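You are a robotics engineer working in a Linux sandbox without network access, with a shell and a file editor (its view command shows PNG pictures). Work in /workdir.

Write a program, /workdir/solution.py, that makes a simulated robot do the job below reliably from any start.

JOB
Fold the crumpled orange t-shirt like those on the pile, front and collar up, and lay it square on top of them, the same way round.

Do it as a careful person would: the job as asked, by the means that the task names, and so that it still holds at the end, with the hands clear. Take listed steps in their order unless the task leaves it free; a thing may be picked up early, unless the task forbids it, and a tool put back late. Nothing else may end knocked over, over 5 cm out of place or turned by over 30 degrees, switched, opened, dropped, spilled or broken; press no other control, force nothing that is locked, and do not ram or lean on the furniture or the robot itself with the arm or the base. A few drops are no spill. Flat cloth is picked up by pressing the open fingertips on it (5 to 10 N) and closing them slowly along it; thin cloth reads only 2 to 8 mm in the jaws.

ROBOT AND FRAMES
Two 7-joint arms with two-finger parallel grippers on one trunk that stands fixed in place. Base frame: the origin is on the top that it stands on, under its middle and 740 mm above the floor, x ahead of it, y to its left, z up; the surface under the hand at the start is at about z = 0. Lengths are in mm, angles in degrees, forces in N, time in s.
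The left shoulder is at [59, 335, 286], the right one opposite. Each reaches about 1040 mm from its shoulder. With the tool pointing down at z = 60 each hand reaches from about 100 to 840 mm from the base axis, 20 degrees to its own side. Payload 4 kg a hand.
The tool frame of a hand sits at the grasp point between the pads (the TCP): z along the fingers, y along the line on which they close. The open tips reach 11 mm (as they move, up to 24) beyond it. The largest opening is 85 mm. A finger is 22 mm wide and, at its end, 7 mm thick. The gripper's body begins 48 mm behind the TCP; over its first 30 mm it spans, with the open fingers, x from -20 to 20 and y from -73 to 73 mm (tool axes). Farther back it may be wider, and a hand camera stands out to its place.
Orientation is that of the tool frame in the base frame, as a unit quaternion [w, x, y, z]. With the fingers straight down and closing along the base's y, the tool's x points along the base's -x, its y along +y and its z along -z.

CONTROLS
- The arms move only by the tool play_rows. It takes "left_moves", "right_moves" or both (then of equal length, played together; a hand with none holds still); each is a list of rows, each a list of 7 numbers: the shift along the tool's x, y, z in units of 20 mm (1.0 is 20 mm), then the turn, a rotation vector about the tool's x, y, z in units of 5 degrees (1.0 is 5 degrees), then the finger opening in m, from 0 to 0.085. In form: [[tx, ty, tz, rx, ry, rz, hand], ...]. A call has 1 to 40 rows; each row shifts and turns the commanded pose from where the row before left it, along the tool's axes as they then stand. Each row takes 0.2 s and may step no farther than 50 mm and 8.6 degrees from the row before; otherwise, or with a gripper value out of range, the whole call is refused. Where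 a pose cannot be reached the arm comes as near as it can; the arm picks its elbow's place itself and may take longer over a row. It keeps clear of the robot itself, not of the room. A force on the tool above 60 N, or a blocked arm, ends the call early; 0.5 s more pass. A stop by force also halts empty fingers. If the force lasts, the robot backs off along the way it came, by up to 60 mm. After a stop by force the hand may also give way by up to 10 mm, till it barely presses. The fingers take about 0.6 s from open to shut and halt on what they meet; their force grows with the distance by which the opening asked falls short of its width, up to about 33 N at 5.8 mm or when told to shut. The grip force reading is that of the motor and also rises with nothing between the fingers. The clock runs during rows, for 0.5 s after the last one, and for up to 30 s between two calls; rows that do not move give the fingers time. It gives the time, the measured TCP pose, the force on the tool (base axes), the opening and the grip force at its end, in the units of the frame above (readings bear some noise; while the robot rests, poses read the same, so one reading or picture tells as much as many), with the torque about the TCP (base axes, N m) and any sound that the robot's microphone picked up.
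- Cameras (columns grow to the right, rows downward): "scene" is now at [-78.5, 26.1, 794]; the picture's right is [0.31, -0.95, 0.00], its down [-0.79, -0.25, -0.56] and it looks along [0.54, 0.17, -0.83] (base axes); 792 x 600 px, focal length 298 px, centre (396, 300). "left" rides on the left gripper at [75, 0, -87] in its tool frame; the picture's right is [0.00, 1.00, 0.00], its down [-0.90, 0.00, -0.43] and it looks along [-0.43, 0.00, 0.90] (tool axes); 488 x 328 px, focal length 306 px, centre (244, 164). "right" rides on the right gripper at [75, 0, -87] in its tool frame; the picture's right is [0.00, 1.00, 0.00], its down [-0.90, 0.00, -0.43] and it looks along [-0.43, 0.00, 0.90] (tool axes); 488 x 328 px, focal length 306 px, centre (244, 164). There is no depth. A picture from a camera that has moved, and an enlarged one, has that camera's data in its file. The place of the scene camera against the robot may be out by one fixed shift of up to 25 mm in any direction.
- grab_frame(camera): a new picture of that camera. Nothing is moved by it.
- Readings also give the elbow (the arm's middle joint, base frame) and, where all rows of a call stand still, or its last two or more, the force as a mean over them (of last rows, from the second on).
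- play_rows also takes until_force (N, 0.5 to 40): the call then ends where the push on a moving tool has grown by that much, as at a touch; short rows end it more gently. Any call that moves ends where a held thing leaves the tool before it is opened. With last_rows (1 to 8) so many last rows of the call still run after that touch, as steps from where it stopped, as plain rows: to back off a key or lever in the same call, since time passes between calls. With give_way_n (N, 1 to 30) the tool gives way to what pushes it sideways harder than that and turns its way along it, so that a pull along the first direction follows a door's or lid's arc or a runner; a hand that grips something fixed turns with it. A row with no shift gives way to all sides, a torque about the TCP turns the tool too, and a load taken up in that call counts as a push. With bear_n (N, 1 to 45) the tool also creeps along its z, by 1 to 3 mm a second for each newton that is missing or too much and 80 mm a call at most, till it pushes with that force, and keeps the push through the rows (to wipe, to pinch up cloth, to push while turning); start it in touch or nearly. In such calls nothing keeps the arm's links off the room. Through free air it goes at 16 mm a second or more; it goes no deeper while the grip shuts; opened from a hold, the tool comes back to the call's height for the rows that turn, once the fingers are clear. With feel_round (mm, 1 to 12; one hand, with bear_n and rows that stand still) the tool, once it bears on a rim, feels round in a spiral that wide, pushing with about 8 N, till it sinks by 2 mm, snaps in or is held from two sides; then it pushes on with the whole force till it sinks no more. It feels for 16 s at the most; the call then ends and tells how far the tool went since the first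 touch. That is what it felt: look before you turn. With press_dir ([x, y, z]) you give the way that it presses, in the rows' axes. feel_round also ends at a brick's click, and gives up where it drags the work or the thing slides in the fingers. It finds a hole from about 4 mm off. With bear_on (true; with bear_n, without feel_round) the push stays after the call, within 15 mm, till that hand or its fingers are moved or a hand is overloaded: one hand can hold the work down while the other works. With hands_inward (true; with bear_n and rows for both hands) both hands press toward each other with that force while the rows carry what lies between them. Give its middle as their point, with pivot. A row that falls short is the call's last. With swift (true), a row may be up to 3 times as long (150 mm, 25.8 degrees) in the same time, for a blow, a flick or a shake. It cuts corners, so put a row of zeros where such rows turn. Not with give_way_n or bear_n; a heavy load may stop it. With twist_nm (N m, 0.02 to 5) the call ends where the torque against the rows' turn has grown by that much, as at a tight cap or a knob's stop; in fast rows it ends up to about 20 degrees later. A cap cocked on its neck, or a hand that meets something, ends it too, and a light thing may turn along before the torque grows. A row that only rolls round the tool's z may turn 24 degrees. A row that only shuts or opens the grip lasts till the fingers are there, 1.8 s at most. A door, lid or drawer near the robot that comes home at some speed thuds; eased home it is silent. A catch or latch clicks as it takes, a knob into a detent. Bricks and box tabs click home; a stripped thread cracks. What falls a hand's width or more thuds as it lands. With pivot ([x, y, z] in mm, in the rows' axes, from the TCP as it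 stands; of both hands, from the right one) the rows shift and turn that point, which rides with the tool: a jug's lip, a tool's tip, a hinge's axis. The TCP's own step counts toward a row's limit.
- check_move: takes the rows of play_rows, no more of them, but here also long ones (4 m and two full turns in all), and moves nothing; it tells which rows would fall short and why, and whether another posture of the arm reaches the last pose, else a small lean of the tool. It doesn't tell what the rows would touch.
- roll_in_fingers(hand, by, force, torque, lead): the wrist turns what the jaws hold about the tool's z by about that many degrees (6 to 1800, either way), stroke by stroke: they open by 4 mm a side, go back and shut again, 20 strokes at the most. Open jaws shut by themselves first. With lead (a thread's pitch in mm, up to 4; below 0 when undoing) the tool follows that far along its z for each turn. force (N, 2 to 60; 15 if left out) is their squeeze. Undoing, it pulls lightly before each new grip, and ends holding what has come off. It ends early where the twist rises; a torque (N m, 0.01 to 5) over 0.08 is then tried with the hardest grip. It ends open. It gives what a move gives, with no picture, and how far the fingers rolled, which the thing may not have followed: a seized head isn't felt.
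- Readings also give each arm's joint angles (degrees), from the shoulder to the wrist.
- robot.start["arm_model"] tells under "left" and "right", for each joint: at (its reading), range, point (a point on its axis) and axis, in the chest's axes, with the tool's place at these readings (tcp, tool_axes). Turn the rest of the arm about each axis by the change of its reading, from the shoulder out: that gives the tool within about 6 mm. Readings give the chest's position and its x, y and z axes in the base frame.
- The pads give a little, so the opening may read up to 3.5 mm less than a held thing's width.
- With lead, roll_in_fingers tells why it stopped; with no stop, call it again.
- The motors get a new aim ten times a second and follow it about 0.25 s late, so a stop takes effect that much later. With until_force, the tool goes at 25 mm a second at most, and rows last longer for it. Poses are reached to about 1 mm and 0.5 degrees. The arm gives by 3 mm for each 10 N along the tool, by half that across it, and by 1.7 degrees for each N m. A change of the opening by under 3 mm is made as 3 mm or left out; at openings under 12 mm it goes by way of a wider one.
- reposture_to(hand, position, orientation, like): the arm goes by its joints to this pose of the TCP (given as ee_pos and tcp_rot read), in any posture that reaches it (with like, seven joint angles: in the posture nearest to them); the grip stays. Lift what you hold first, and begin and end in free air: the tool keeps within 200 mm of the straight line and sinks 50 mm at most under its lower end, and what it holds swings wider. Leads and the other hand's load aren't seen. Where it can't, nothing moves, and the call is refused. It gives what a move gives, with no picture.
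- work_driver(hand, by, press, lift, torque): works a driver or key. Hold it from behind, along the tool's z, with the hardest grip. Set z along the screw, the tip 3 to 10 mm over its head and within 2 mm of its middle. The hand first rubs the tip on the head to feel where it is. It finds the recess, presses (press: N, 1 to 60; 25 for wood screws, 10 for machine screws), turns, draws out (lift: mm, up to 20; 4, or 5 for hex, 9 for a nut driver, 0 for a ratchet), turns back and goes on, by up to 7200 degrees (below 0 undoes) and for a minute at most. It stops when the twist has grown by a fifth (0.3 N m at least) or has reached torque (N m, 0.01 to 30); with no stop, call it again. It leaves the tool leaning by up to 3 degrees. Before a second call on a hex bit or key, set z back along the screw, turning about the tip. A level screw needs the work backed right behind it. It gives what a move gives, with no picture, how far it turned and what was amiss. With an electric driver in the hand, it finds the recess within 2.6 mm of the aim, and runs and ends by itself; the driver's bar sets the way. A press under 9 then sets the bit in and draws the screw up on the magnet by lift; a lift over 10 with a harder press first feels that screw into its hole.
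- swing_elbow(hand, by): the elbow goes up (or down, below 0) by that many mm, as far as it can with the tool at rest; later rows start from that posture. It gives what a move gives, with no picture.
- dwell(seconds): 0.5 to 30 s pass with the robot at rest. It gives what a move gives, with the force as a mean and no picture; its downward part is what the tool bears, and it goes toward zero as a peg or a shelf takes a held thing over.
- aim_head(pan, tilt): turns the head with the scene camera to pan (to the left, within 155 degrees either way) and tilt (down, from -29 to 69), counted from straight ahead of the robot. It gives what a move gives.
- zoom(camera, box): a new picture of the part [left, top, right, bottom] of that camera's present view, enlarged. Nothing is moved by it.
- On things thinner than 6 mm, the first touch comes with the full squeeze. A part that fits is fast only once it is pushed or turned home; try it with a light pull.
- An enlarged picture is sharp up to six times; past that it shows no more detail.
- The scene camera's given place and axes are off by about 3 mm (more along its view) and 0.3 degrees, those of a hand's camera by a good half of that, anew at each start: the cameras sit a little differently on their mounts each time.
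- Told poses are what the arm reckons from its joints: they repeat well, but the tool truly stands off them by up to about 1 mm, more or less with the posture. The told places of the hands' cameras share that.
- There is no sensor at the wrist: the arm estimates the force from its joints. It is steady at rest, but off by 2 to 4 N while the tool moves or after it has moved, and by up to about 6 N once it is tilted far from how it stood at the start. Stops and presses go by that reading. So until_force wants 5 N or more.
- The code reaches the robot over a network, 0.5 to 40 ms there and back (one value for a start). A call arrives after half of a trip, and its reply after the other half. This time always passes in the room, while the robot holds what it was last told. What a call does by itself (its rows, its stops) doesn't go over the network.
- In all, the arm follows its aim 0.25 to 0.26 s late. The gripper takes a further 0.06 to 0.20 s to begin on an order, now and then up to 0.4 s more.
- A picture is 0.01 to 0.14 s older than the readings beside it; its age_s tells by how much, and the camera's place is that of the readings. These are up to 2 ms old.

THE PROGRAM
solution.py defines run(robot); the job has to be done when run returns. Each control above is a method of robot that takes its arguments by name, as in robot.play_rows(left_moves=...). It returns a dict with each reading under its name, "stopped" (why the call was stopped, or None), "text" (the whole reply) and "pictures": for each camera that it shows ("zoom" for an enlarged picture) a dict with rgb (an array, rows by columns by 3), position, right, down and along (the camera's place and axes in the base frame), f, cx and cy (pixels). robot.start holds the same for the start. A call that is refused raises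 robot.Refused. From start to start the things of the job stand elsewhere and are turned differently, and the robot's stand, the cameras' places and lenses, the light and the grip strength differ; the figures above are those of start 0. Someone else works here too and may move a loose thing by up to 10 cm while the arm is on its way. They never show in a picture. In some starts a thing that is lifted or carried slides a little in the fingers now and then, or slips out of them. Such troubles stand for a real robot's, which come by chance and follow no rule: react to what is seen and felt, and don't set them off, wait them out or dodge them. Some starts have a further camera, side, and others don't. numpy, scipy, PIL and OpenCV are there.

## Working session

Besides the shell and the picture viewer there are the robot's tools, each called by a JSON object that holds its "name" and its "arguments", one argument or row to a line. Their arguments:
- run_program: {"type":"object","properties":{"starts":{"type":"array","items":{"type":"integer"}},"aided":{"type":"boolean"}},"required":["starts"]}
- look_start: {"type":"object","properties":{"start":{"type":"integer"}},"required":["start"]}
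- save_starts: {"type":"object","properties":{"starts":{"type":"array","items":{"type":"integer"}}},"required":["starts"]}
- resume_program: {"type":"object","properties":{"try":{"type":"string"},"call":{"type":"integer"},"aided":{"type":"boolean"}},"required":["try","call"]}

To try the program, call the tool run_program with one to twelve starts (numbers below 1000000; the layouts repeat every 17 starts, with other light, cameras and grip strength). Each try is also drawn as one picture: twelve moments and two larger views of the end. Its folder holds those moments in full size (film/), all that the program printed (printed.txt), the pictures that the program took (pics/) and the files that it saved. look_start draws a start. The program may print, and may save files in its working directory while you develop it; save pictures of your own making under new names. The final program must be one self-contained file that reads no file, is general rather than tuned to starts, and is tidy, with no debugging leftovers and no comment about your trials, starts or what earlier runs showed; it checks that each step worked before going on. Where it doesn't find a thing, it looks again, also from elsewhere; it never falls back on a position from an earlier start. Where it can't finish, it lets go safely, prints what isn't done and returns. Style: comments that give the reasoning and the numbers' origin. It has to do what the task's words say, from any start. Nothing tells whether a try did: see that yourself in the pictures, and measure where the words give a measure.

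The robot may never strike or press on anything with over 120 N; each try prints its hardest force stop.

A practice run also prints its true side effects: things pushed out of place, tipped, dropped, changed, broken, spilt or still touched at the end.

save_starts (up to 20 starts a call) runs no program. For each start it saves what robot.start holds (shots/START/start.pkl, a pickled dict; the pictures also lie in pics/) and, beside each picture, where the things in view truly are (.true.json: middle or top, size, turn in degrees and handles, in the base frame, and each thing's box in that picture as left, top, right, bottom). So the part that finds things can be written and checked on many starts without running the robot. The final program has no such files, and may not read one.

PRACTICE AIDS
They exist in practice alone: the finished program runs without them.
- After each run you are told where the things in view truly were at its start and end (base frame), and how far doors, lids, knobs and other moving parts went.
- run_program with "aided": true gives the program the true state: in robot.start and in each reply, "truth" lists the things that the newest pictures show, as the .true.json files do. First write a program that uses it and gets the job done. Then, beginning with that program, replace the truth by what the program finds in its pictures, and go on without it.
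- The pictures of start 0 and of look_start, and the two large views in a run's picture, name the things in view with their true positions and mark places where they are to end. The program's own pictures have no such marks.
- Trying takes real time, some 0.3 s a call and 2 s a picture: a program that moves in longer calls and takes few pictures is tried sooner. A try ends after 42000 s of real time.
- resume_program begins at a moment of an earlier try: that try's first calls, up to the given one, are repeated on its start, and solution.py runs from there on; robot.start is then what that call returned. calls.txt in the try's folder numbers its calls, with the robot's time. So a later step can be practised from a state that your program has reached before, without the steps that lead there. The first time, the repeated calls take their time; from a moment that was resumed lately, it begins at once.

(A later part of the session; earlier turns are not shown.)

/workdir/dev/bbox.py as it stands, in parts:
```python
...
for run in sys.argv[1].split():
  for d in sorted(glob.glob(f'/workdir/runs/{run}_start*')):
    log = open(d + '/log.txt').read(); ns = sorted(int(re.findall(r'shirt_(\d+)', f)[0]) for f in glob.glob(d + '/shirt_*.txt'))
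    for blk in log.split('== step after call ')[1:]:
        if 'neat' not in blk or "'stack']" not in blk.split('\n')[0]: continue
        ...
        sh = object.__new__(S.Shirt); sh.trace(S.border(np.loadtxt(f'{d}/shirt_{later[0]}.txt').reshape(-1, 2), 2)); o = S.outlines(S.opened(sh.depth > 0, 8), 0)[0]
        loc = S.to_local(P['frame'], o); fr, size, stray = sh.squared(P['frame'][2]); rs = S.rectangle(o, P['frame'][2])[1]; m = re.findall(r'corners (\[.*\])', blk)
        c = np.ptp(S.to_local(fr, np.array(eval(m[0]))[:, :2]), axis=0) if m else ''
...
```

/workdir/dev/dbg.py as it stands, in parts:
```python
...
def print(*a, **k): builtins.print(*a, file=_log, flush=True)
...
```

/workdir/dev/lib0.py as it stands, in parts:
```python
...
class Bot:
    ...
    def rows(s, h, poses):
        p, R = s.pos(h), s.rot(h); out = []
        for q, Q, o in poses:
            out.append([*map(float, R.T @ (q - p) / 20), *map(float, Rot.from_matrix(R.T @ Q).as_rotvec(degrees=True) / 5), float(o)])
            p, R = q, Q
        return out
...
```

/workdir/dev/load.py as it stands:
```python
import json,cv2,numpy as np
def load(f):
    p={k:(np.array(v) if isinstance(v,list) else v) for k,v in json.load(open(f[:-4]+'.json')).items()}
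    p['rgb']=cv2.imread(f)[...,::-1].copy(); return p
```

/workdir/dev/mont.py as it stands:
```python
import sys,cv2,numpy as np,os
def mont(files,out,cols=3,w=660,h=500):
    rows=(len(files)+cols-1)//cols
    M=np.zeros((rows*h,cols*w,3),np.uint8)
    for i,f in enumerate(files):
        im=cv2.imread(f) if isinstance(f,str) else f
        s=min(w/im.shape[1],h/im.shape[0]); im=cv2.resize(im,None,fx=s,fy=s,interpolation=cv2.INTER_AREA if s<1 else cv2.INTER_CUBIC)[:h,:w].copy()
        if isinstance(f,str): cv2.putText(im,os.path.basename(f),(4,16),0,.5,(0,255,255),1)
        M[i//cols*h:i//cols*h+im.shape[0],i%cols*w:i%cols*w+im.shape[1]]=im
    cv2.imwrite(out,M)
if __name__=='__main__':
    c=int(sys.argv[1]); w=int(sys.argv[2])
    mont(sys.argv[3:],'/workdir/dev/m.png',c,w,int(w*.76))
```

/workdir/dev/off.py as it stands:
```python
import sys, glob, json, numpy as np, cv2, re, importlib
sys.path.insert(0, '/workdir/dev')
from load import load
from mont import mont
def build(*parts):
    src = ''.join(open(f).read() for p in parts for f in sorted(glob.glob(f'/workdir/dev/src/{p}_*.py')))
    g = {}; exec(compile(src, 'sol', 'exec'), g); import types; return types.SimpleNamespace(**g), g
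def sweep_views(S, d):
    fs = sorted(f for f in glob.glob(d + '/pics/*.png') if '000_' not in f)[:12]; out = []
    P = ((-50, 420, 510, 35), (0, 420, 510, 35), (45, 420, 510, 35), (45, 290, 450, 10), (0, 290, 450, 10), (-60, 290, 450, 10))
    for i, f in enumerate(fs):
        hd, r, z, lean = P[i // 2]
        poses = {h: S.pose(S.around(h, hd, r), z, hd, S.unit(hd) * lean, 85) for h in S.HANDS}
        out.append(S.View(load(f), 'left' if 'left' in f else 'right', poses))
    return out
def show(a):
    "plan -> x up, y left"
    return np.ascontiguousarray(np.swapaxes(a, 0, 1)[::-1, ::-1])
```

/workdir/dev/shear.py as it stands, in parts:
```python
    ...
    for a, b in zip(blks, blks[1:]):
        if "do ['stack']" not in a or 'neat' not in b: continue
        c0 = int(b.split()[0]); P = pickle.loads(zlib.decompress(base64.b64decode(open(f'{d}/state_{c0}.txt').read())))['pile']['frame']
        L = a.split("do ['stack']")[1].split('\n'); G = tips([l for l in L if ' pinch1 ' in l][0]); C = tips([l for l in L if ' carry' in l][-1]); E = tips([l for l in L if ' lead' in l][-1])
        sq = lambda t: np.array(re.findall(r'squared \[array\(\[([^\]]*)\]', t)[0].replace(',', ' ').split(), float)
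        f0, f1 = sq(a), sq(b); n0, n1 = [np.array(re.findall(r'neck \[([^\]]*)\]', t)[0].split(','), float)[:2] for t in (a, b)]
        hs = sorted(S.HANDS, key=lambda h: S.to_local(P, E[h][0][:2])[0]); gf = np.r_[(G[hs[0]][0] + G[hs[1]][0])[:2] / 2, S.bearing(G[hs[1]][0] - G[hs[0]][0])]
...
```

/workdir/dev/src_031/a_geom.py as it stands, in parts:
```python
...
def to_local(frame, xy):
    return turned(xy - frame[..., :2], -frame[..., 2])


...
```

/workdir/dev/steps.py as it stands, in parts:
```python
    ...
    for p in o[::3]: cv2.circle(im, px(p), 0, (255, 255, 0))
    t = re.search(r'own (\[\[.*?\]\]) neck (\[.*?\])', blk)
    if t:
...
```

View /workdir/dev/m.png

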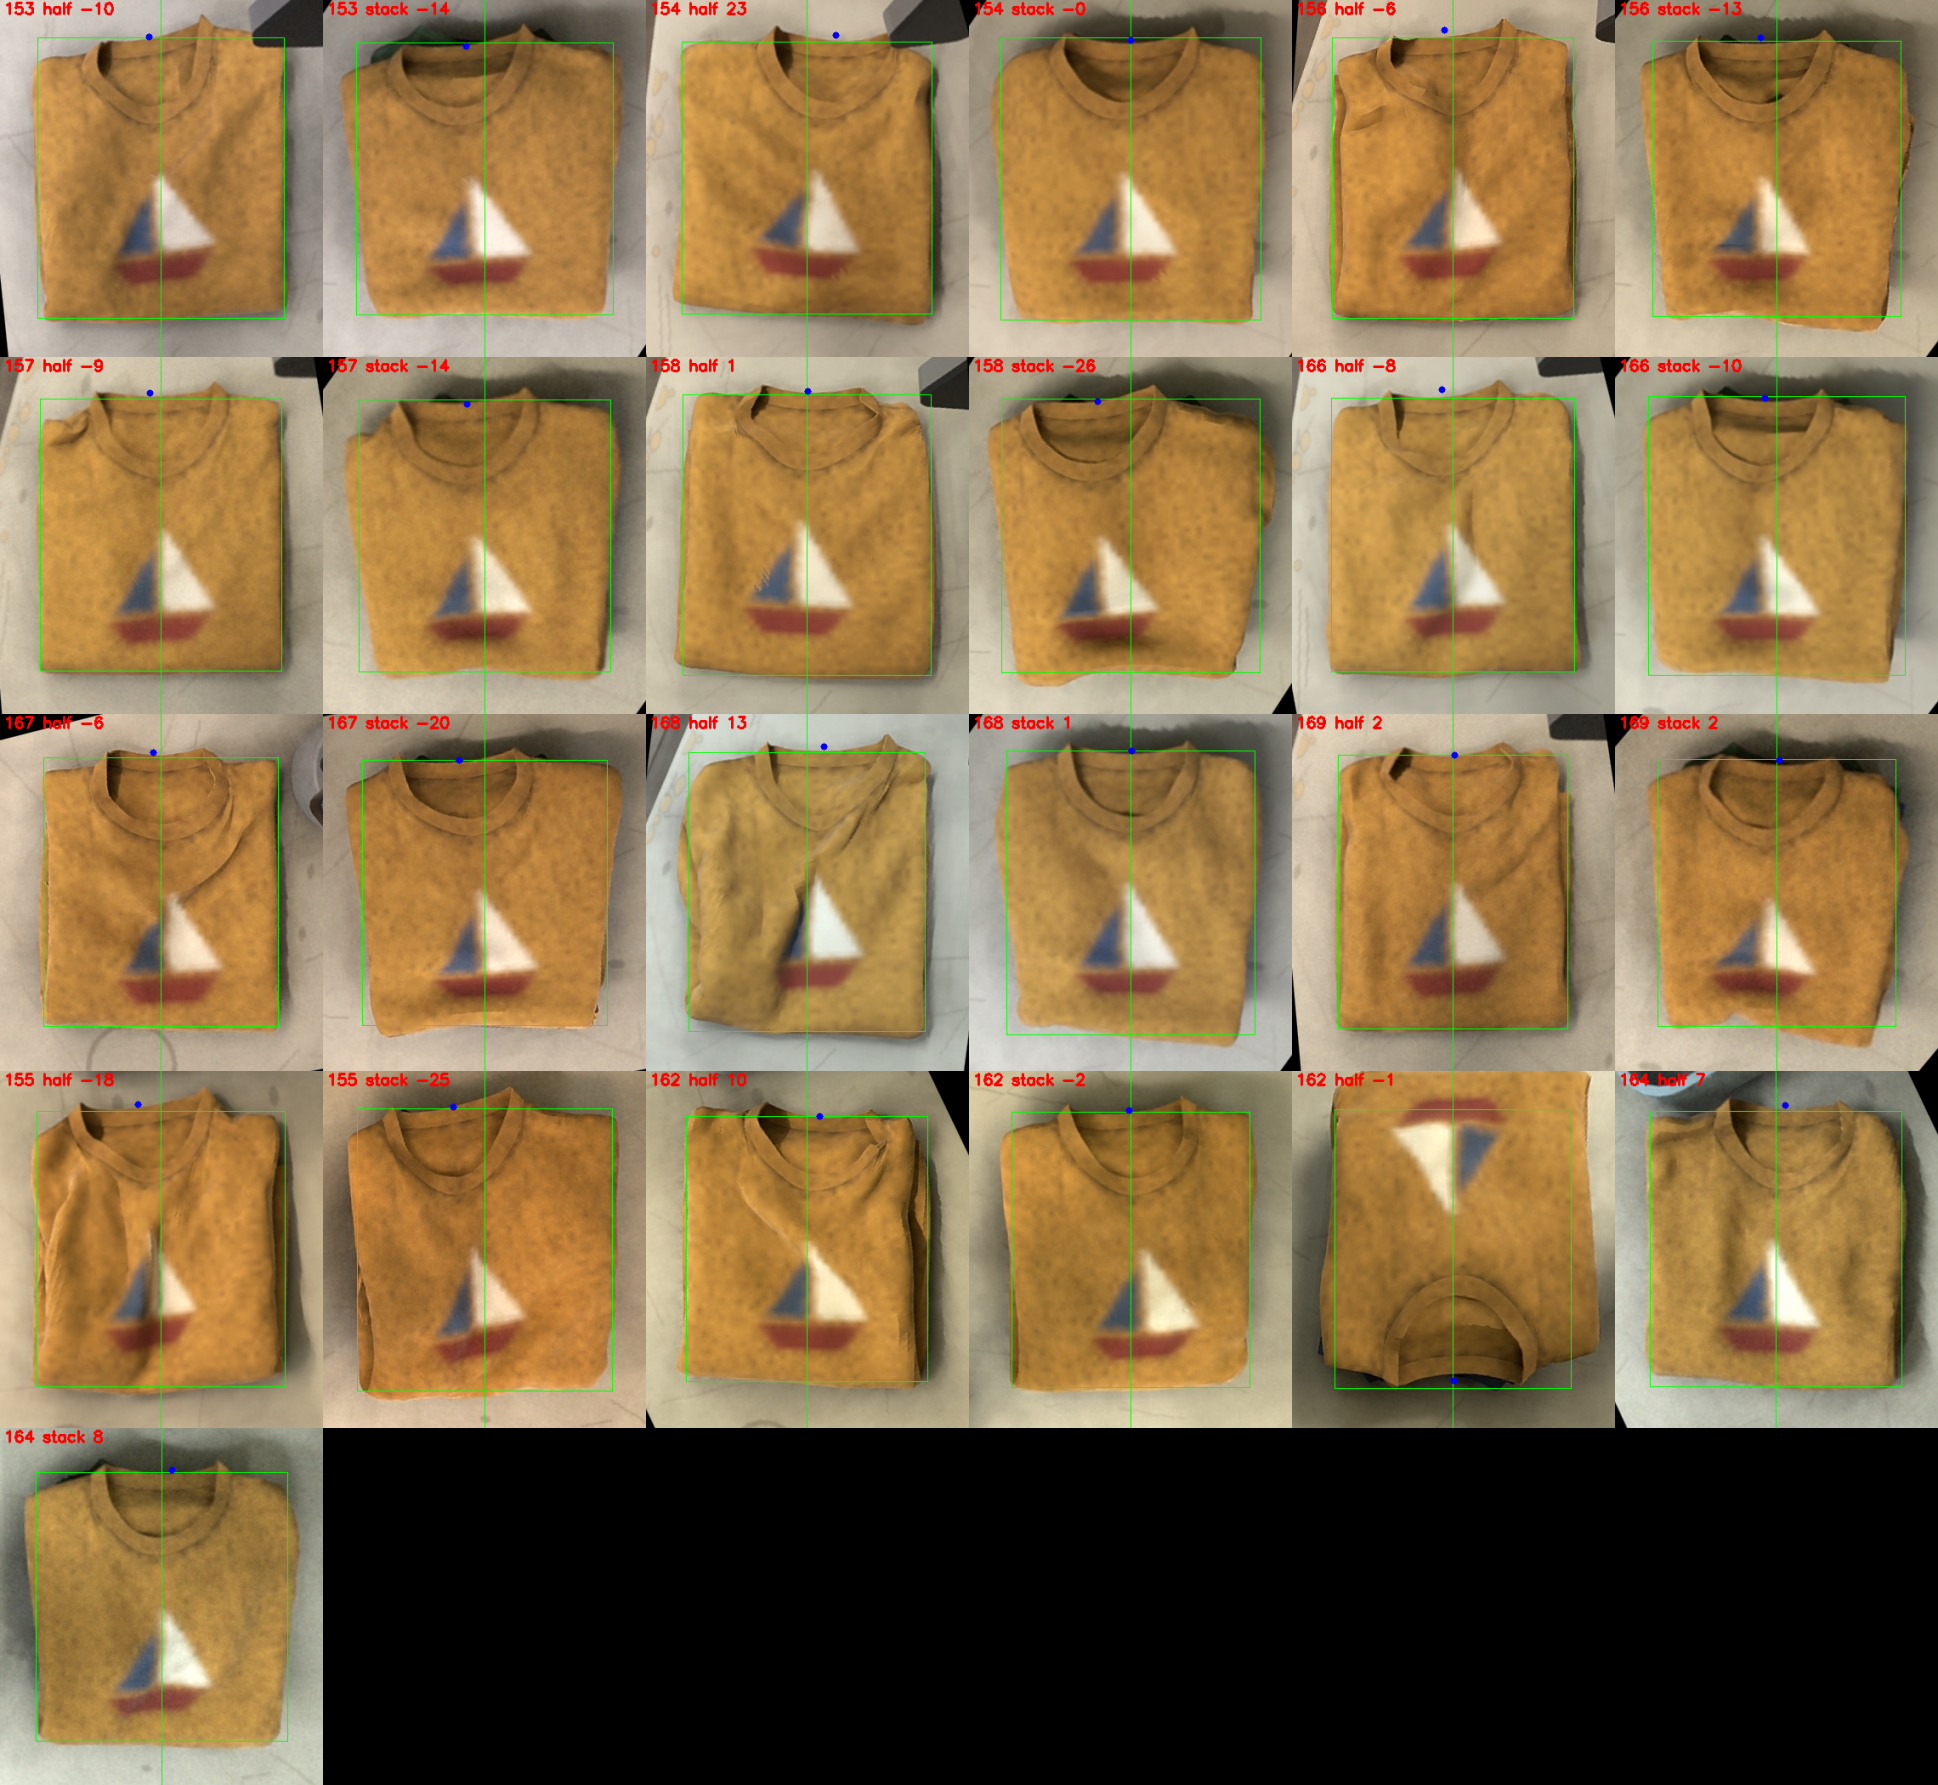

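```bash
cd /workdir/dev; cat > corn.py <<'E'
"""corn.py runs: true corners in the packet's own frame before and after stacking"""
from off import *
S, g = build('[a-i]'); np.set_printoptions(precision=0, suppress=True, linewidth=250); rows = []
for run in sys.argv[1].split():
  for d in sorted(glob.glob(f'/workdir/runs/{run}_start*')):
    blks = open(d + '/log.txt').read().split('== step after call ')[1:]
    for a, b in zip(blks, blks[1:]):
        if "do ['stack']" not in a or 'neat' not in b: continue
        sq = lambda t: np.array(re.findall(r'squared \[array\(\[([^\]]*)\]', t)[0].replace(',', ' ').split(), float)
        out = []; own = []
        for t in (a, b):
            f = sq(t); n = np.array(re.findall(r'neck \[([^\]]*)\]', t)[0].split(','), float)[:2]
            if S.to_local(f, n)[1] < 0: f[2] += 180
            c = np.array(eval(re.findall(r'corners (\[.*\])', t)[0]), float); c[:, :2] = S.to_local(f, c[:, :2]); c = c[np.argsort(2 * (c[:, 1] > 0) + (c[:, 0] > 0))]; out.append(c)
            o = np.array(eval(re.findall(r'own (\[\[.*?\]\])', t)[0]), float); o[:, :2] = S.to_local(f, o[:, :2]); own.append(o[:, :2])
        print(d[-12:], *out[0], '->', *out[1], '| own', *own[0], '->', *own[1]); rows.append(np.r_[np.ravel(out), np.ravel(own)])
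m = np.mean(rows, 0); print(m[:24].reshape(2, 4, 3), m[24:].reshape(2, 4, 2))
E
python3 corn.py 031; python3 shear.py "026 027 028" | cut -c1-130; python3 bbox.py "026 027 028" | tail -1
```

```text
031_start153 [ -91. -108.   19.] [  96. -102.   11.] [-97.  88.  17.] [ 86. 109.  27.] -> [ -81. -109.   48.] [  97. -105.   47.] [-113.   77.   36.] [109.  94.  52.] | own [-58.  63.] [12. 70.] [83. 31.] [28. 13.] -> [-51.  69.] [37. 75.] [81. 38.] [ 5. 51.]
031_start154 [-103.  -94.   10.] [  94. -112.   11.] [-99. 100.  10.] [100.  92.  12.] -> [ -90. -111.   43.] [  94. -108.   59.] [-108.   85.   27.] [102.  94.  58.] | own [-15.  76.] [47. 66.] [ 59. -21.] [21. 58.] -> [-19.  64.] [58. 65.] [49. 14.] [-8. 62.]
031_start155 [-102. -103.   20.] [ 92. -98.  16.] [-99.  82.  23.] [ 88. 102.  10.] -> [ -90. -112.   53.] [ 94. -90.  49.] [-106.   88.   58.] [104. 101.  52.] | own [-38.  72.] [43. 53.] [-14.  36.] [-93. -72.] -> [-25.  80.] [73. 59.] [19. 72.] [-92. -42.]
031_start156 [ -96. -102.   13.] [  95. -102.    9.] [-90.  91.  17.] [ 87. 102.  20.] -> [ -89. -106.   51.] [  76. -118.   55.] [-108.   94.   47.] [100.  88.  54.] | own [-39.  81.] [40. 67.] [77.  9.] [-41.  -7.] -> [-32.  79.] [56. 50.] [91. 22.] [-20.  33.]
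031_start157 [ -98. -107.   14.] [  88. -106.   12.] [-94.  89.  22.] [ 85. 101.  26.] -> [ -77. -113.   45.] [  97. -106.   53.] [-108.   76.   38.] [102.  93.  55.] | own [-38.  82.] [36. 70.] [66. -5.] [  4. -19.] -> [-31.  77.] [50. 66.] [83. 15.] [ 9. 49.]
031_start158 [-107. -100.   12.] [  90. -108.   11.] [-89. 107.  10.] [78. 95. 19.] -> [ -85. -116.   43.] [  87. -106.   46.] [-109.   87.   37.] [100.  91.  51.] | own [-32.  76.] [33. 73.] [17. -3.] [29. 19.] -> [-27.  70.] [52. 82.] [38. 69.] [12. 38.]
031_start162 [-101.  -95.   18.] [  90. -102.   11.] [-87. 102.  23.] [78. 96. 20.] -> [ -94. -107.   55.] [ 91. -93.  52.] [-96.  94.  59.] [ 91. 108.  59.] | own [-50.  70.] [42. 86.] [ 56. -15.] [-49.  12.] -> [-41.  78.] [33. 80.] [37. 19.] [-39.  17.]
031_start164 [-99. -97.  13.] [  86. -107.   19.] [-96.  99.  26.] [93. 87.  2.] -> [-92. -99.  55.] [  88. -109.   54.] [-97.  89.  37.] [100.  97.  53.] | own [-48.  95.] [46. 84.] [ 35. -26.] [15. 18.] -> [-3. 76.] [47. 80.] [37. -9.] [14. 25.]
031_start166 [ -91. -106.   21.] [  97. -104.   13.] [-93.  97.   9.] [ 84. 104.  22.] -> [-96. -97.  45.] [  89. -114.   50.] [-103.   92.   42.] [99. 89. 70.] | own [-33.  76.] [33. 71.] [62. -2.] [  9. -22.] -> [-32.  80.] [46. 63.] [66. 10.] [ 6. 56.]
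031_start167 [-91. -98.  18.] [  86. -106.   17.] [-91.  93.  24.] [ 86. 103.  21.] -> [ -82. -111.   59.] [  86. -105.   54.] [-108.   82.   51.] [108.  94.  52.] | own [-41.  88.] [31. 70.] [-25.  22.] [-88.  19.] -> [-57.  79.] [59. 77.] [-13.  67.] [-66.  31.]
031_start168 [-92. -96.  17.] [  82. -114.   19.] [-79.  95.  22.] [95. 99. 16.] -> [ -85. -100.   51.] [  82. -121.   59.] [-96.  99.  54.] [98. 96. 58.] | own [-29.  78.] [35. 62.] [56.  1.] [-37. -25.] -> [-15.  75.] [34. 51.] [57. 16.] [-26.  16.]
031_start169 [ -92. -105.   15.] [  90. -106.   15.] [-89.  88.  18.] [ 77. 105.  18.] -> [ -79. -104.   53.] [  78. -116.   47.] [-100.   85.   52.] [85. 95. 54.] | own [-29.  82.] [37. 66.] [ 83. -12.] [-38.  -7.] -> [-22.  94.] [49. 50.] [85. 25.] [-26.  31.]
[[[ -97. -101.   16.]
  [  90. -106.   14.]
  [ -92.   94.   18.]
  [  86.  100.   18.]]

 [[ -87. -107.   50.]
  [  88. -108.   52.]
  [-104.   87.   45.]
  [ 100.   95.   56.]]] [[[-38.  78.]
  [ 36.  70.]
  [ 46.   1.]
  [-20.  -1.]]

 [[-30.  77.]
  [ 50.  67.]
  [ 53.  30.]
  [-19.  31.]]]
026 12 A neck [ -1. 190.] -> [ -3. 108.] res  -2 turn  1 -> -0 mid [-0. -0.] tip [14.  4.] [53.  7.] [45.  8.] lean [21.  5.] [11.
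026 20 A neck [  4. 176.] -> [ -5. 108.] res  -9 turn  0 ->  3 mid [-2.  2.] tip [14.  4.] [54.  2.] [46.  7.] lean [20. -1.] [12.
026 22 A neck [ -7. 191.] -> [-14. 104.] res  -7 turn -2 -> -0 mid [-0.  0.] tip [23.  4.] [54.  1.] [50.  6.] lean [19. -1.] [16.
026 25 A neck [  4. 175.] -> [-17. 113.] res -21 turn -5 ->  3 mid [-6.  2.] tip [15.  5.] [54.  1.] [45.  6.] lean [20. -0.] [12.
026 32 A neck [ -3. 170.] -> [-10. 113.] res  -7 turn -5 ->  3 mid [1. 3.] tip [14.  4.] [48.  1.] [45.  6.] lean [27. -1.] [12. -
026 4 A neck [ -1. 177.] -> [-11. 107.] res -10 turn -2 ->  1 mid [-7. -2.] tip [22.  4.] [52.  1.] [45.  6.] lean [28. -1.] [12. 
026 77 B neck [  4. 181.] -> [  3. 107.] res  -1 turn  1 -> -0 mid [-2.  3.] tip [10. -6.] [ 25. -10.] [18. -7.] lean [10. 10.] [-
027 35 A neck [  7. 178.] -> [-9. 97.] res -16 turn -4 ->  7 mid [-2. -3.] tip [14.  5.] [55.  2.] [51.  6.] lean [18. -1.] [15. -
027 37 A neck [-13. 184.] -> [-17. 104.] res  -5 turn  3 ->  2 mid [1. 4.] tip [14.  3.] [54.  1.] [45.  7.] lean [21. -1.] [11. -
027 39 A neck [-15. 195.] -> [-28. 104.] res -13 turn -2 ->  2 mid [-0. -1.] tip [14.  4.] [55.  1.] [45.  6.] lean [20. -1.] [12.
027 40 A neck [-20. 189.] -> [-17. 103.] res   3 turn  0 ->  2 mid [ 0. -2.] tip [14.  3.] [54.  1.] [44.  7.] lean [19. -1.] [12.
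027 41 A neck [-17. 192.] -> [-23.  97.] res  -6 turn  2 ->  2 mid [-6. -5.] tip [21.  3.] [54.  1.] [44.  6.] lean [21. -1.] [11.
027 42 A neck [ -6. 187.] -> [ -4. 101.] res   2 turn -1 ->  1 mid [ 4. -4.] tip [23.  3.] [54.  2.] [51.  7.] lean [20. -2.] [17.
027 46 A neck [-20. 181.] -> [-28.  97.] res  -8 turn  2 ->  6 mid [-6. -1.] tip [22.  4.] [53.  1.] [44.  7.] lean [20. -0.] [13.
027 48 A neck [-19. 186.] -> [-13. 107.] res   5 turn  2 ->  4 mid [-4.  6.] tip [22.  3.] [44. -3.] [39.  2.] lean [21.  5.] [18.
027 62 B neck [ -5. 188.] -> [ -3. 103.] res   2 turn -3 -> -0 mid [-3.  0.] tip [11.  1.] [32. -7.] [ 26. -15.] lean [ 8. 18.] [-
027 87 B neck [-28. 186.] -> [-24.  89.] res   4 turn -0 -> -3 mid [-4. -3.] tip [10. -7.] [35. -8.] [26. -8.] lean [15. 17.] [-14
028 104 B neck [-10. 190.] -> [-14.  97.] res  -5 turn  1 ->  2 mid [-4. -3.] tip [10. -7.] [ 34. -10.] [ 26. -16.] lean [15.  9.]
028 111 B neck [-12. 189.] -> [-19. 101.] res  -7 turn -1 -> -1 mid [ 5. -2.] tip [10. -6.] [ 26. -10.] [ 20. -16.] lean [11.  8.]
028 113 B neck [ -2. 185.] -> [-19.  95.] res -17 turn -2 ->  2 mid [-4. -8.] tip [10. -7.] [33. -9.] [26. -7.] lean [10. 16.] [-2
028 128 B neck [-26. 179.] -> [-8. 93.] res  17 turn  3 ->  3 mid [-4. -3.] tip [10. -7.] [26. -8.] [22. -8.] lean [19.  9.] [-11.
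028 130 B neck [ -6. 190.] -> [-27.  93.] res -21 turn -1 ->  2 mid [ 1. -6.] tip [10. -6.] [34. -8.] [27.  0.] lean [17. 16.] [-2
028 47 A neck [  6. 189.] -> [-20. 101.] res -26 turn -1 ->  7 mid [-10.  -1.] tip [15.  4.] [53.  1.] [45.  6.] lean [21. -1.] [1
028 49 A neck [  1. 186.] -> [-21.  89.] res -22 turn -3 ->  5 mid [ -3. -13.] tip [23.  3.] [54.  3.] [50.  7.] lean [20. -1.] [1
028 50 A neck [-40. 203.] -> [-47. 116.] res  -7 turn  7 -> -2 mid [-11.   2.] tip [13.  4.] [53.  9.] [45.  7.] lean [20.  4.] [1
028 65 A neck [ -0. 187.] -> [-33. 100.] res -33 turn -3 ->  3 mid [-10.  -6.] tip [14.  4.] [44. -4.] [34.  1.] lean [22.  5.] [1
028 96 B neck [ 23. 187.] -> [  2. 123.] res -21 turn -6 ->  1 mid [ 6. 10.] tip [12. -6.] [34. -7.] [ 27. -16.] lean [ 8. 17.] [-
[192. 213. 207. 226.  13.  -1.   5.   0.] [8. 6. 9. 7. 7. 6. 7. 6.]
```

```bash
cd /workdir/dev; diff src_028/f_plan.py src/f_plan.py; diff src_026/f_plan.py src_028/f_plan.py | head -80; python3 corn.py "026 027 028" | cut -c1-170; python3 neck.py "026 027 028"
```

```text
86c86
<     """Fold one side in by its sleeve and its hem corner; the bend takes up 8 mm of cloth.
---
>     """Fold one side in by its sleeve and its hem corner.
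87a88
>     At the sleeve the bend takes up 8 mm of cloth; the open hem springs back by as much.
92,93c93,95
<         end = side * (2 * half_width + 8) - first[0]
<         stroke[hand] = [first, *arc(first[:3], (end, first[1], 24 if first[1] > ARMPIT[1] else 11), .45 * abs(end - first[0]), 90 + 90 * side, count)]
---
>         bend, z = (8, 24) if first[1] > ARMPIT[1] else (0, 11)
>         end = side * (2 * half_width + bend) - first[0]
>         stroke[hand] = [first, *arc(first[:3], (end, first[1], z), .45 * abs(end - first[0]), 90 + 90 * side, count)]
123,126c125
<     """The collar touches first.  The hands sink as fast as they travel, so that nothing slides on what lies below.
< 
<     They come 4 mm closer than they took hold: drawn taut, the fold would widen and stand up as a ridge.
<     """
---
>     """The collar touches first.  The hands sink as fast as they travel, so that nothing slides on what lies below."""
129c128
<     return {h: way([(s * (half_span - 2), size / 2 - y, top + z) for y, z in steps], 90, (0, 15)) for h, s in pair(side)}
---
>     return {h: way([(s * half_span, size / 2 - y, top + z) for y, z in steps], 90, (0, 15)) for h, s in pair(side)}
228c227,228
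<             total = total + (cost(frames) if cost else 0)
---
>             if cost:                               # in portions, which keeps the arrays small
>                 total = total + np.concatenate([cost(some) for some in np.array_split(frames, len(frames) // 150 + 1)])
12d11
< FOLD = 52
118c117
<     return {h: [grip((s * half_span, -size / 2), 90, FOLD, 9),
---
>     return {h: [grip((s * half_span, -size / 2), 90, lean=9),
124,125c123,127
<     """The collar touches first.  The hands sink as fast as they travel, so that nothing slides on what lies below."""
<     hang = size - (FOLD - SPARE)
---
>     """The collar touches first.  The hands sink as fast as they travel, so that nothing slides on what lies below.
> 
>     They come 4 mm closer than they took hold: drawn taut, the fold would widen and stand up as a ridge.
>     """
>     hang = size - (THIN - SPARE)
127c129
<     return {h: way([(s * half_span, size / 2 - y, top + z) for y, z in steps], 90, (0, 15)) for h, s in pair(side)}
---
>     return {h: way([(s * (half_span - 2), size / 2 - y, top + z) for y, z in steps], 90, (0, 15)) for h, s in pair(side)}
188c190
<         extra = excess(abs(roll + twist), 160, 185) + (twist / 30) ** 2 + near * (both[..., 2] < 40)
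---
>         extra = excess(abs(roll + twist), 150, 170) + (twist / 30) ** 2 + near * (both[..., 2] < 40)
272c274
<                                                       OTHER[h]: [grip((-s * 220, 0), 90 - s * 55)]}))
---
>                                                       OTHER[h]: [grip((-s * 190, -22), 90 - s * 25)]}))
291c293
<         cost = 6 * (length(shifts) > 0) + length(shifts) / 80 + least(self.room, self.onto_pile(side, frames), keep=4)
---
>         cost = 6 * (length(shifts) > 0) + length(shifts) / 40 + least(self.room, self.onto_pile(side, frames), keep=4)
305c307
<         cost = least(self.room, put(towed, fold_in_half(-self.side, {s: (s * (half - 26), 420) for s in (1, -1)})), keep=4) + least(self.room, carry, keep=4)
---
>         cost = least(self.room, put(towed, fold_in_half(-self.side, {s: (s * (half - 25), 420) for s in (1, -1)})), keep=4) + least(self.room, carry, keep=4)
/026_start12 [-103.  -97.   24.] [  91. -105.   19.] [-99.  97.  13.] [ 94. 102.  13.] -> [ -96. -110.   54.] [ 101. -100.   52.] [-112.   86.   50.] [120.  81.  40.] | o
/026_start20 [-101. -100.   14.] [  94. -109.   21.] [-95.  90.  11.] [ 91. 100.  12.] -> [-97. -94.  57.] [  81. -112.   68.] [-94.  91.  50.] [99. 89. 53.] | own [-32. 
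/026_start22 [ -94. -104.   27.] [  89. -107.   10.] [-85. 105.   8.] [ 79. 109.  14.] -> [ -80. -113.   58.] [  89. -109.   58.] [-107.   89.   38.] [101.  94.  52.] | o
/026_start25 [ -93. -108.   30.] [ 98. -99.   8.] [-89.  77.   2.] [ 80. 115.   9.] -> [-87. -99.  55.] [  88. -121.   58.] [-93.  97.  41.] [93. 94. 44.] | own [-38.  72
/026_start32 [ -94. -112.   23.] [  98. -102.   16.] [-93.  68.  21.] [ 81. 108.  16.] -> [-97. -99.  59.] [  99. -107.   61.] [-98.  87.  44.] [115.  69.  41.] | own [-4
s/026_start4 [ -97. -104.   15.] [ 89. -98.  12.] [-87.  97.  25.] [88. 99.  7.] -> [ -89. -100.   64.] [  86. -105.   59.] [-94.  92.  49.] [93. 96. 48.] | own [-41.  67
/026_start77 [ -85. -106.   16.] [  87. -104.   19.] [-81.  98.  22.] [91. 83. 13.] -> [ -82. -105.   52.] [ 92. -99.  53.] [-93.  95.  63.] [ 94. 101.  52.] | own [-31. 
/027_start35 [ -95. -102.   25.] [ 97. -95.  19.] [-94.  90.   3.] [98. 85.  3.] -> [-85. -93.  50.] [  82. -111.   63.] [-77. 107.  55.] [96. 76. 65.] | own [-46.  77.] 
/027_start37 [-94. -88.   6.] [ 92. -98.  11.] [-102.   92.   13.] [103.  86.   7.] -> [ -86. -100.   57.] [  87. -107.   56.] [-93.  98.  63.] [98. 88. 51.] | own [-71. 
/027_start39 [ -89. -105.   18.] [ 94. -99.  18.] [-83. 102.  16.] [ 83. 109.  18.] -> [ -78. -116.   54.] [  86. -113.   56.] [-100.   92.   48.] [102.  86.  42.] | own 
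/027_start40 [ -97. -101.   12.] [  98. -100.    7.] [-92.  94.  13.] [ 77. 112.   7.] -> [ -78. -109.   44.] [  88. -106.   53.] [-97.  96.  50.] [ 93. 103.  45.] | own 
/027_start41 [-100.  -95.   16.] [  86. -110.   16.] [-96.  98.  10.] [85. 94. 17.] -> [ -77. -112.   36.] [  86. -109.   58.] [-104.   75.   39.] [108.  77.  53.] | own 
/027_start42 [-90. -99.  24.] [  90. -105.   18.] [-93.  91.   4.] [ 81. 103.  24.] -> [ -79. -106.   55.] [  79. -113.   58.] [-98.  90.  47.] [98. 89. 57.] | own [-45. 
/027_start46 [-95. -89.   5.] [  95. -100.    9.] [-87. 100.  23.] [ 84. 104.  25.] -> [ -86. -101.   57.] [  85. -110.   50.] [-100.   90.   47.] [99. 87. 49.] | own [-4
/027_start48 [ -90. -102.   19.] [  93. -104.   17.] [-93.  91.  12.] [ 78. 104.  14.] -> [-91. -98.  59.] [  87. -109.   51.] [-96.  90.  44.] [93. 88. 47.] | own [-37. 
/027_start62 [ -97. -107.   14.] [ 93. -91.   6.] [-96.  97.  23.] [ 79. 107.  18.] -> [ -89. -110.   59.] [  93. -103.   58.] [-97.  88.  54.] [99. 96. 52.] | own [-52. 
/027_start87 [ -86. -100.    9.] [  78. -100.   12.] [-101.   85.    9.] [85. 88.  8.] -> [ -67. -117.   57.] [ 84. -86.  51.] [-99.  88.  61.] [ 89. 112.  55.] | own [-4
028_start104 [-94. -99.  20.] [  88. -100.   13.] [-90.  96.  26.] [92. 87.  9.] -> [ -87. -104.   55.] [  83. -100.   53.] [-99.  86.  51.] [104.  87.  50.] | own [-40. 
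028_start111 [-92. -99.  21.] [  92. -100.   29.] [-101.   87.    2.] [ 85. 107.   7.] -> [ -88. -111.   65.] [ 91. -98.  58.] [-107.   84.   53.] [97. 99. 45.] | own [-5
028_start113 [ -95. -105.   20.] [  90. -103.   14.] [-103.   81.    2.] [ 75. 108.  15.] -> [ -89. -105.   49.] [ 87. -99.  47.] [-104.   90.   36.] [101. 100.  52.] | o
028_start128 [-102.  -94.   10.] [  94. -107.   15.] [-90. 113.  25.] [107.  75.   2.] -> [-97. -95.  46.] [  90. -101.   51.] [-105.   92.   32.] [ 93. 103.  53.] | own 
028_start130 [ -81. -103.   29.] [  90. -101.    9.] [-82. 105.  22.] [100.  84.   9.] -> [ -82. -114.   56.] [ 85. -97.  58.] [-102.   89.   56.] [ 90. 103.  53.] | own 
/028_start47 [ -95. -107.   22.] [  88. -103.   18.] [-103.   80.   11.] [ 80. 107.  33.] -> [ -78. -106.   42.] [  80. -124.   55.] [-96.  90.  36.] [84. 99. 60.] | own 
/028_start49 [ -83. -110.   21.] [  82. -108.   13.] [-77. 101.  18.] [ 76. 103.   7.] -> [ -79. -105.   42.] [  72. -109.   52.] [-95. 101.  52.] [ 77. 102.  53.] | own 
/028_start50 [-106.  -98.   15.] [  86. -120.   15.] [-102.  104.   10.] [91. 97. 10.] -> [ -74. -127.   45.] [  98. -108.   50.] [-91. 103.  39.] [108.  98.  45.] | own 
/028_start65 [-100. -101.   22.] [  94. -102.   17.] [-93.  90.  15.] [ 93. 106.  13.] -> [ -86. -110.   49.] [  99. -105.   44.] [-115.   77.   30.] [ 97. 101.  61.] | o
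/028_start96 [ -88. -108.   21.] [100. -83.  16.] [-116.   65.    2.] [ 85. 121.  18.] -> [ -87. -116.   58.] [ 92. -89.  53.] [-100.   98.   49.] [142.  74.  12.] | own 
[[[ -94. -102.   18.]
  [  91. -102.   15.]
  [ -93.   92.   13.]
  [  87.  100.   13.]]

 [[ -85. -106.   53.]
  [  88. -106.   55.]
  [ -99.   91.   47.]
  [  99.   92.   49.]]] [[[-44.  80.]
  [ 44.  76.]
  [ 31.   5.]
  [-28.  -2.]]

 [[-36.  75.]
  [ 54.  67.]
  [ 31.  31.]
  [-23.  24.]]]

/026_start12 hem -10/-10  one  -1/  3 [ 89.  96. 106.] side  -6/ -5 [183. 193. 203.] tow  -2/ -3 [184. 194. 203.] half   5/  9 [203. 203. 199.] stack  -5/ -4 [201. 216. 227.] 
/026_start18 hem  -6/ -8  one  -4/ -4 [85. 85. 79.] side   5/  6 [189. 187. 176.] tow   5/  5 [190. 188. 177.] 
/026_start20 hem -11/-16  one -11/-16 [92. 99. 98.] side -14/-18 [185. 192. 194.] tow -13/-13 [185. 194. 196.] half  10/ 10 [197. 196. 197.] stack   3/  3 [184. 199. 210.] 
/026_start22 hem  -2/  2  one   5/ 10 [89. 91. 95.] side  -1/  1 [180. 183. 181.] tow   1/  2 [179. 183. 182.] half  -8/ 23 [181. 180. 176.] stack -14/-19 [176. 190. 205.] 
/026_start24 hem   1/  0  one   6/  8 [89. 93. 91.] side   1/  2 [186. 184. 177.] tow   1/  4 [185. 184. 177.] 
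/026_start25 hem  -5/ -8  one  -3/ -5 [90. 93. 89.] side   1/ -1 [188. 192. 185.] tow   2/  6 [188. 189. 183.] half  -4/ -4 [195. 196. 188.] stack  -6/-11 [182. 204. 192.] 
/026_start27 hem  11/ 10  one   9/ 27 [88. 88. 89.] side  10/ 31 [195. 190. 186.] tow  11/ 11 [192. 190. 186.] 
/026_start31 hem  -1/ -3  one   1/  1 [91. 86. 86.] side   9/ 10 [195. 189. 185.] tow  13/ 12 [196. 191. 184.] half   8/ 33 [198. 202. 203.] 
/026_start32 hem -12/-16  one  -3/ -8 [79. 91. 89.] side  -2/ -6 [183. 192. 189.] tow   1/  2 [185. 191. 189.] half -14/-23 [201. 205. 190.] stack  -4/ -8 [194. 211. 212.] 
s/026_start4 hem   1/ -2  one   4/ -2 [92. 96. 98.] side   1/ -4 [187. 190. 195.] tow   2/ -4 [186. 192. 194.] half   1/  8 [190. 189. 190.] stack  -3/ -5 [188. 197. 203.] 
/026_start70 hem  -6/ -3  one   3/  4 [95. 94. 90.] side  -0/  2 [191. 188. 182.] half  -4/-35 [192. 203. 194.] 
/026_start77 hem  -8/ -5  one  -5/ -2 [88. 88. 85.] side  -4/ -2 [178. 178. 174.] half  10/  8 [177. 182. 180.] stack   5/  0 [173. 179. 188.] 
/027_start35 hem  -9/-12  one  -9/-10 [81. 85. 79.] side  -0/ -2 [187. 185. 179.] tow   1/ -5 [188. 190. 178.] half  -2/ -2 [190. 194. 187.] stack   3/  8 [179. 193. 195.] 
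/027_start37 hem   3/ -2  one  -1/ -4 [84. 81. 76.] side   5/  2 [187. 180. 168.] tow   9/  8 [189. 182. 165.] half   1/  0 [182. 193. 196.] stack -14/ -9 [172. 187. 198.] 
/027_start39 hem   5/ -1  one   3/ -3 [88. 85. 79.] side  13/  7 [189. 186. 178.] tow  11/  9 [191. 186. 177.] half -16/-13 [192. 192. 192.] stack -24/-22 [174. 193. 202.] 
/027_start40 hem   0/ -2  one   2/  0 [88. 91. 87.] side   3/  2 [184. 187. 177.] tow   5/  6 [185. 184. 175.] half -14/-14 [189. 194. 194.] stack -13/-13 [175. 188. 193.] 
/027_start41 hem  -2/ -4  one  -0/ -2 [87. 91. 96.] side  -7/-10 [182. 185. 183.] tow  -3/ -6 [186. 185. 183.] half  -4/ -2 [189. 190. 188.] stack -14/-16 [178. 192. 207.] 
/027_start42 hem   0/  3  one   6/  9 [91. 92. 93.] side  -0/  4 [183. 182. 179.] tow   3/  4 [185. 181. 177.] half  -2/ 29 [184. 184. 186.] stack  -6/ -7 [171. 182. 192.] 
/027_start44 hem  -4/  2  one  -3/  3 [84. 86. 83.] side  -3/  2 [185. 180. 170.] tow   1/  5 [187. 180. 169.] half   8/ 16 [180. 185. 185.] 
/027_start44 hem -11/ -4  
/027_start46 hem   4/  2  one   5/  2 [89. 88. 86.] side   6/  6 [183. 181. 177.] tow   7/  6 [183. 183. 176.] half  -5/ -3 [186. 189. 188.] stack -13/-10 [174. 193. 202.] 
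/027_start48 hem  -7/ -2  one  -8/ -5 [85. 86. 82.] side  -3/  0 [186. 185. 175.] tow  -3/  0 [187. 185. 174.] half  -7/ -4 [187. 188. 186.] stack  -4/ -3 [177. 187. 191.] 
/027_start60 hem   4/  2  one  -7/ -8 [75. 90. 91.] 
/027_start60 hem   2/  2  one   3/  5 [96. 93. 92.] side  -2/  0 [190. 181. 173.] half   5/  3 [181. 186. 191.] 
/027_start62 hem  -0/  2  one   3/  3 [91. 90. 88.] side   0/  3 [187. 190. 181.] half -11/ -8 [192. 199. 198.] stack  -0/ -8 [174. 191. 199.] 
/027_start87 hem   4/  3  one   8/  9 [90. 89. 84.] side   2/  3 [182. 171. 165.] half -28/-26 [177. 182. 182.] stack -27/-36 [170. 189. 195.] 
028_start104 hem  -1/ -1  one   6/  7 [93. 93. 93.] side  -2/ -1 [184. 181. 175.] half  -4/ -8 [182. 183. 183.] stack  -6/ -6 [170. 188. 203.] 
028_start111 hem  -4/ -8  one  -4/ -6 [93. 89. 83.] side   9/  7 [192. 189. 184.] half -13/ -6 [188. 195. 194.] stack -27/-26 [181. 188. 200.] 
028_start111 hem   4/ -4  one   6/  6 [103. 104. 105.] side   7/  6 [202. 214. 208.] half -10/-10 [220. 234. 245.] 
028_start113 hem  -6/ -2  one  -5/ -4 [97. 88. 80.] side  -2/  0 [195. 178. 165.] half  -6/ -6 [186. 198. 198.] stack -10/-14 [177. 197. 210.] 
028_start128 hem -12/ -8  one -10/ -8 [95. 93. 86.] side -10/ -8 [192. 187. 175.] half -15/-33 [195. 197. 196.] stack   2/  0 [181. 192. 205.] 
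028_start130 hem   9/  8  one   6/  7 [94. 88. 85.] side   2/  4 [191. 177. 166.] half  -5/ -8 [180. 194. 195.] stack -24/-26 [179. 186. 199.] 
/028_start47 hem -17/-15  one -13/-15 [96. 89. 84.] side -10/-11 [194. 182. 173.] tow  -7/-10 [195. 183. 171.] half   8/ 31 [184. 191. 191.] stack   1/ 27 [178. 195. 198.] 
/028_start49 hem  -4/ -4  one  -5/ -4 [95. 86. 79.] side  -1/  0 [187. 172. 161.] tow   2/  2 [183. 171. 158.] half  -3/ -2 [175. 183. 183.] stack  -9/ -6 [167. 192. 201.] 
/028_start49 hem  -1/  3  one   1/  5 [103.  96.  87.] 
/028_start50 hem  -3/ -6  one  -1/ -4 [92. 93. 94.] side  -2/ -4 [184. 190. 191.] tow  -1/  0 [183. 190. 193.] half  -7/ -6 [201. 204. 196.] stack -41/-38 [189. 206. 217.] 
/028_start65 hem  -9/ -8  one   0/  6 [ 90. 100. 103.] side  -7/ -4 [183. 198. 191.] tow  -3/  2 [185. 195. 194.] half  -4/ 31 [200. 199. 188.] stack -17/-21 [189. 208. 216.] 
/028_start65 hem  -6/  0  
/028_start94 hem  -6/ -8  one  -5/ -3 [89. 91. 90.] side  -5/ -6 [187. 188. 179.] half   4/  3 [193. 200. 194.] 
/028_start96 hem   0/  0  one  -0/  0 [89. 88. 84.] side   1/  6 [193. 186. 180.] half   7/ -7 [191. 198. 209.] stack  -3/-10 [191. 210. 217.] 
hem mean [-3. -0.] sd [6. 4.] max err 8.0
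one mean [-0.  1. 90. 91. 89.] sd [5. 4. 6. 5. 7.] max err 18.0
side mean [ -0.   1. 187. 186. 180.] sd [ 6.  4.  5.  7. 10.] max err 21.0
tow mean [  2.  -0. 187. 187. 181.] sd [ 6.  3.  4.  6. 10.] max err 6.0
half mean [ -4.   3. 190. 194. 193.] sd [ 9. 13.  9. 10. 11.] max err 35.0
stack mean [-10.  -0. 179. 195. 203.] sd [11.  6.  8.  9.  9.] max err 26.0
```

```bash
cd /workdir/dev; python3 neck.py "023 024 025 026 027 028 031" 2>&1 > /tmp/neck.txt; python3 - <<'E'
import re, numpy as np
np.set_printoptions(precision=2, suppress=True, linewidth=200)
X=[];Y=[]
for l in open('/tmp/neck.txt'):
    if 'start' not in l or 'stack' not in l: continue
    g=lambda n: [float(x) for x in re.findall(r'-?\d+', re.findall(n+r' +(\S+/ *\S+ \[[^\]]*\])', l)[-1])]
    s=g('tow') if 'tow' in l else g('side'); k=g('stack'); h=g('half'); run,st=map(int,re.findall(r'(\d+)_start(\d+)',l)[0])
    X.append([1, s[2]-185,s[3]-185,s[4]-185, s[0], st%17 in (2,9,11), run==31]); Y.append([*k[2:],k[0],h[0]])
X=np.array(X,float);Y=np.array(Y)
B=np.linalg.lstsq(X,Y,rcond=None)[0]; print(len(X)); print(B); r=Y-X@B; print(r.std(0)); print(np.sqrt(np.diag(np.linalg.inv(X.T@X)))[:,None]*r.std(0))
E
```

```text
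49
[[183.35 199.49 206.53 -12.59  -1.62]
 [  0.81   0.59   0.4   -0.06  -0.41]
 [  0.23  -0.21  -0.71   1.18   0.21]
 [  0.58   0.67   0.89  -0.88  -0.23]
 [  0.15   0.44   0.2   -0.87  -0.8 ]
 [  1.81  -3.7   -0.8   -2.81  -4.58]
 [  1.69   4.19   6.82  -1.55  -1.12]]
[6.12 9.68 7.86 9.52 9.48]
[[1.76 2.79 2.26 2.74 2.73]
 [0.26 0.41 0.33 0.4  0.4 ]
 [0.4  0.63 0.51 0.61 0.61]
 [0.23 0.36 0.29 0.35 0.35]
 [0.13 0.21 0.17 0.21 0.2 ]
 [1.98 3.13 2.54 3.08 3.07]
 [2.33 3.68 2.99 3.62 3.61]]
```

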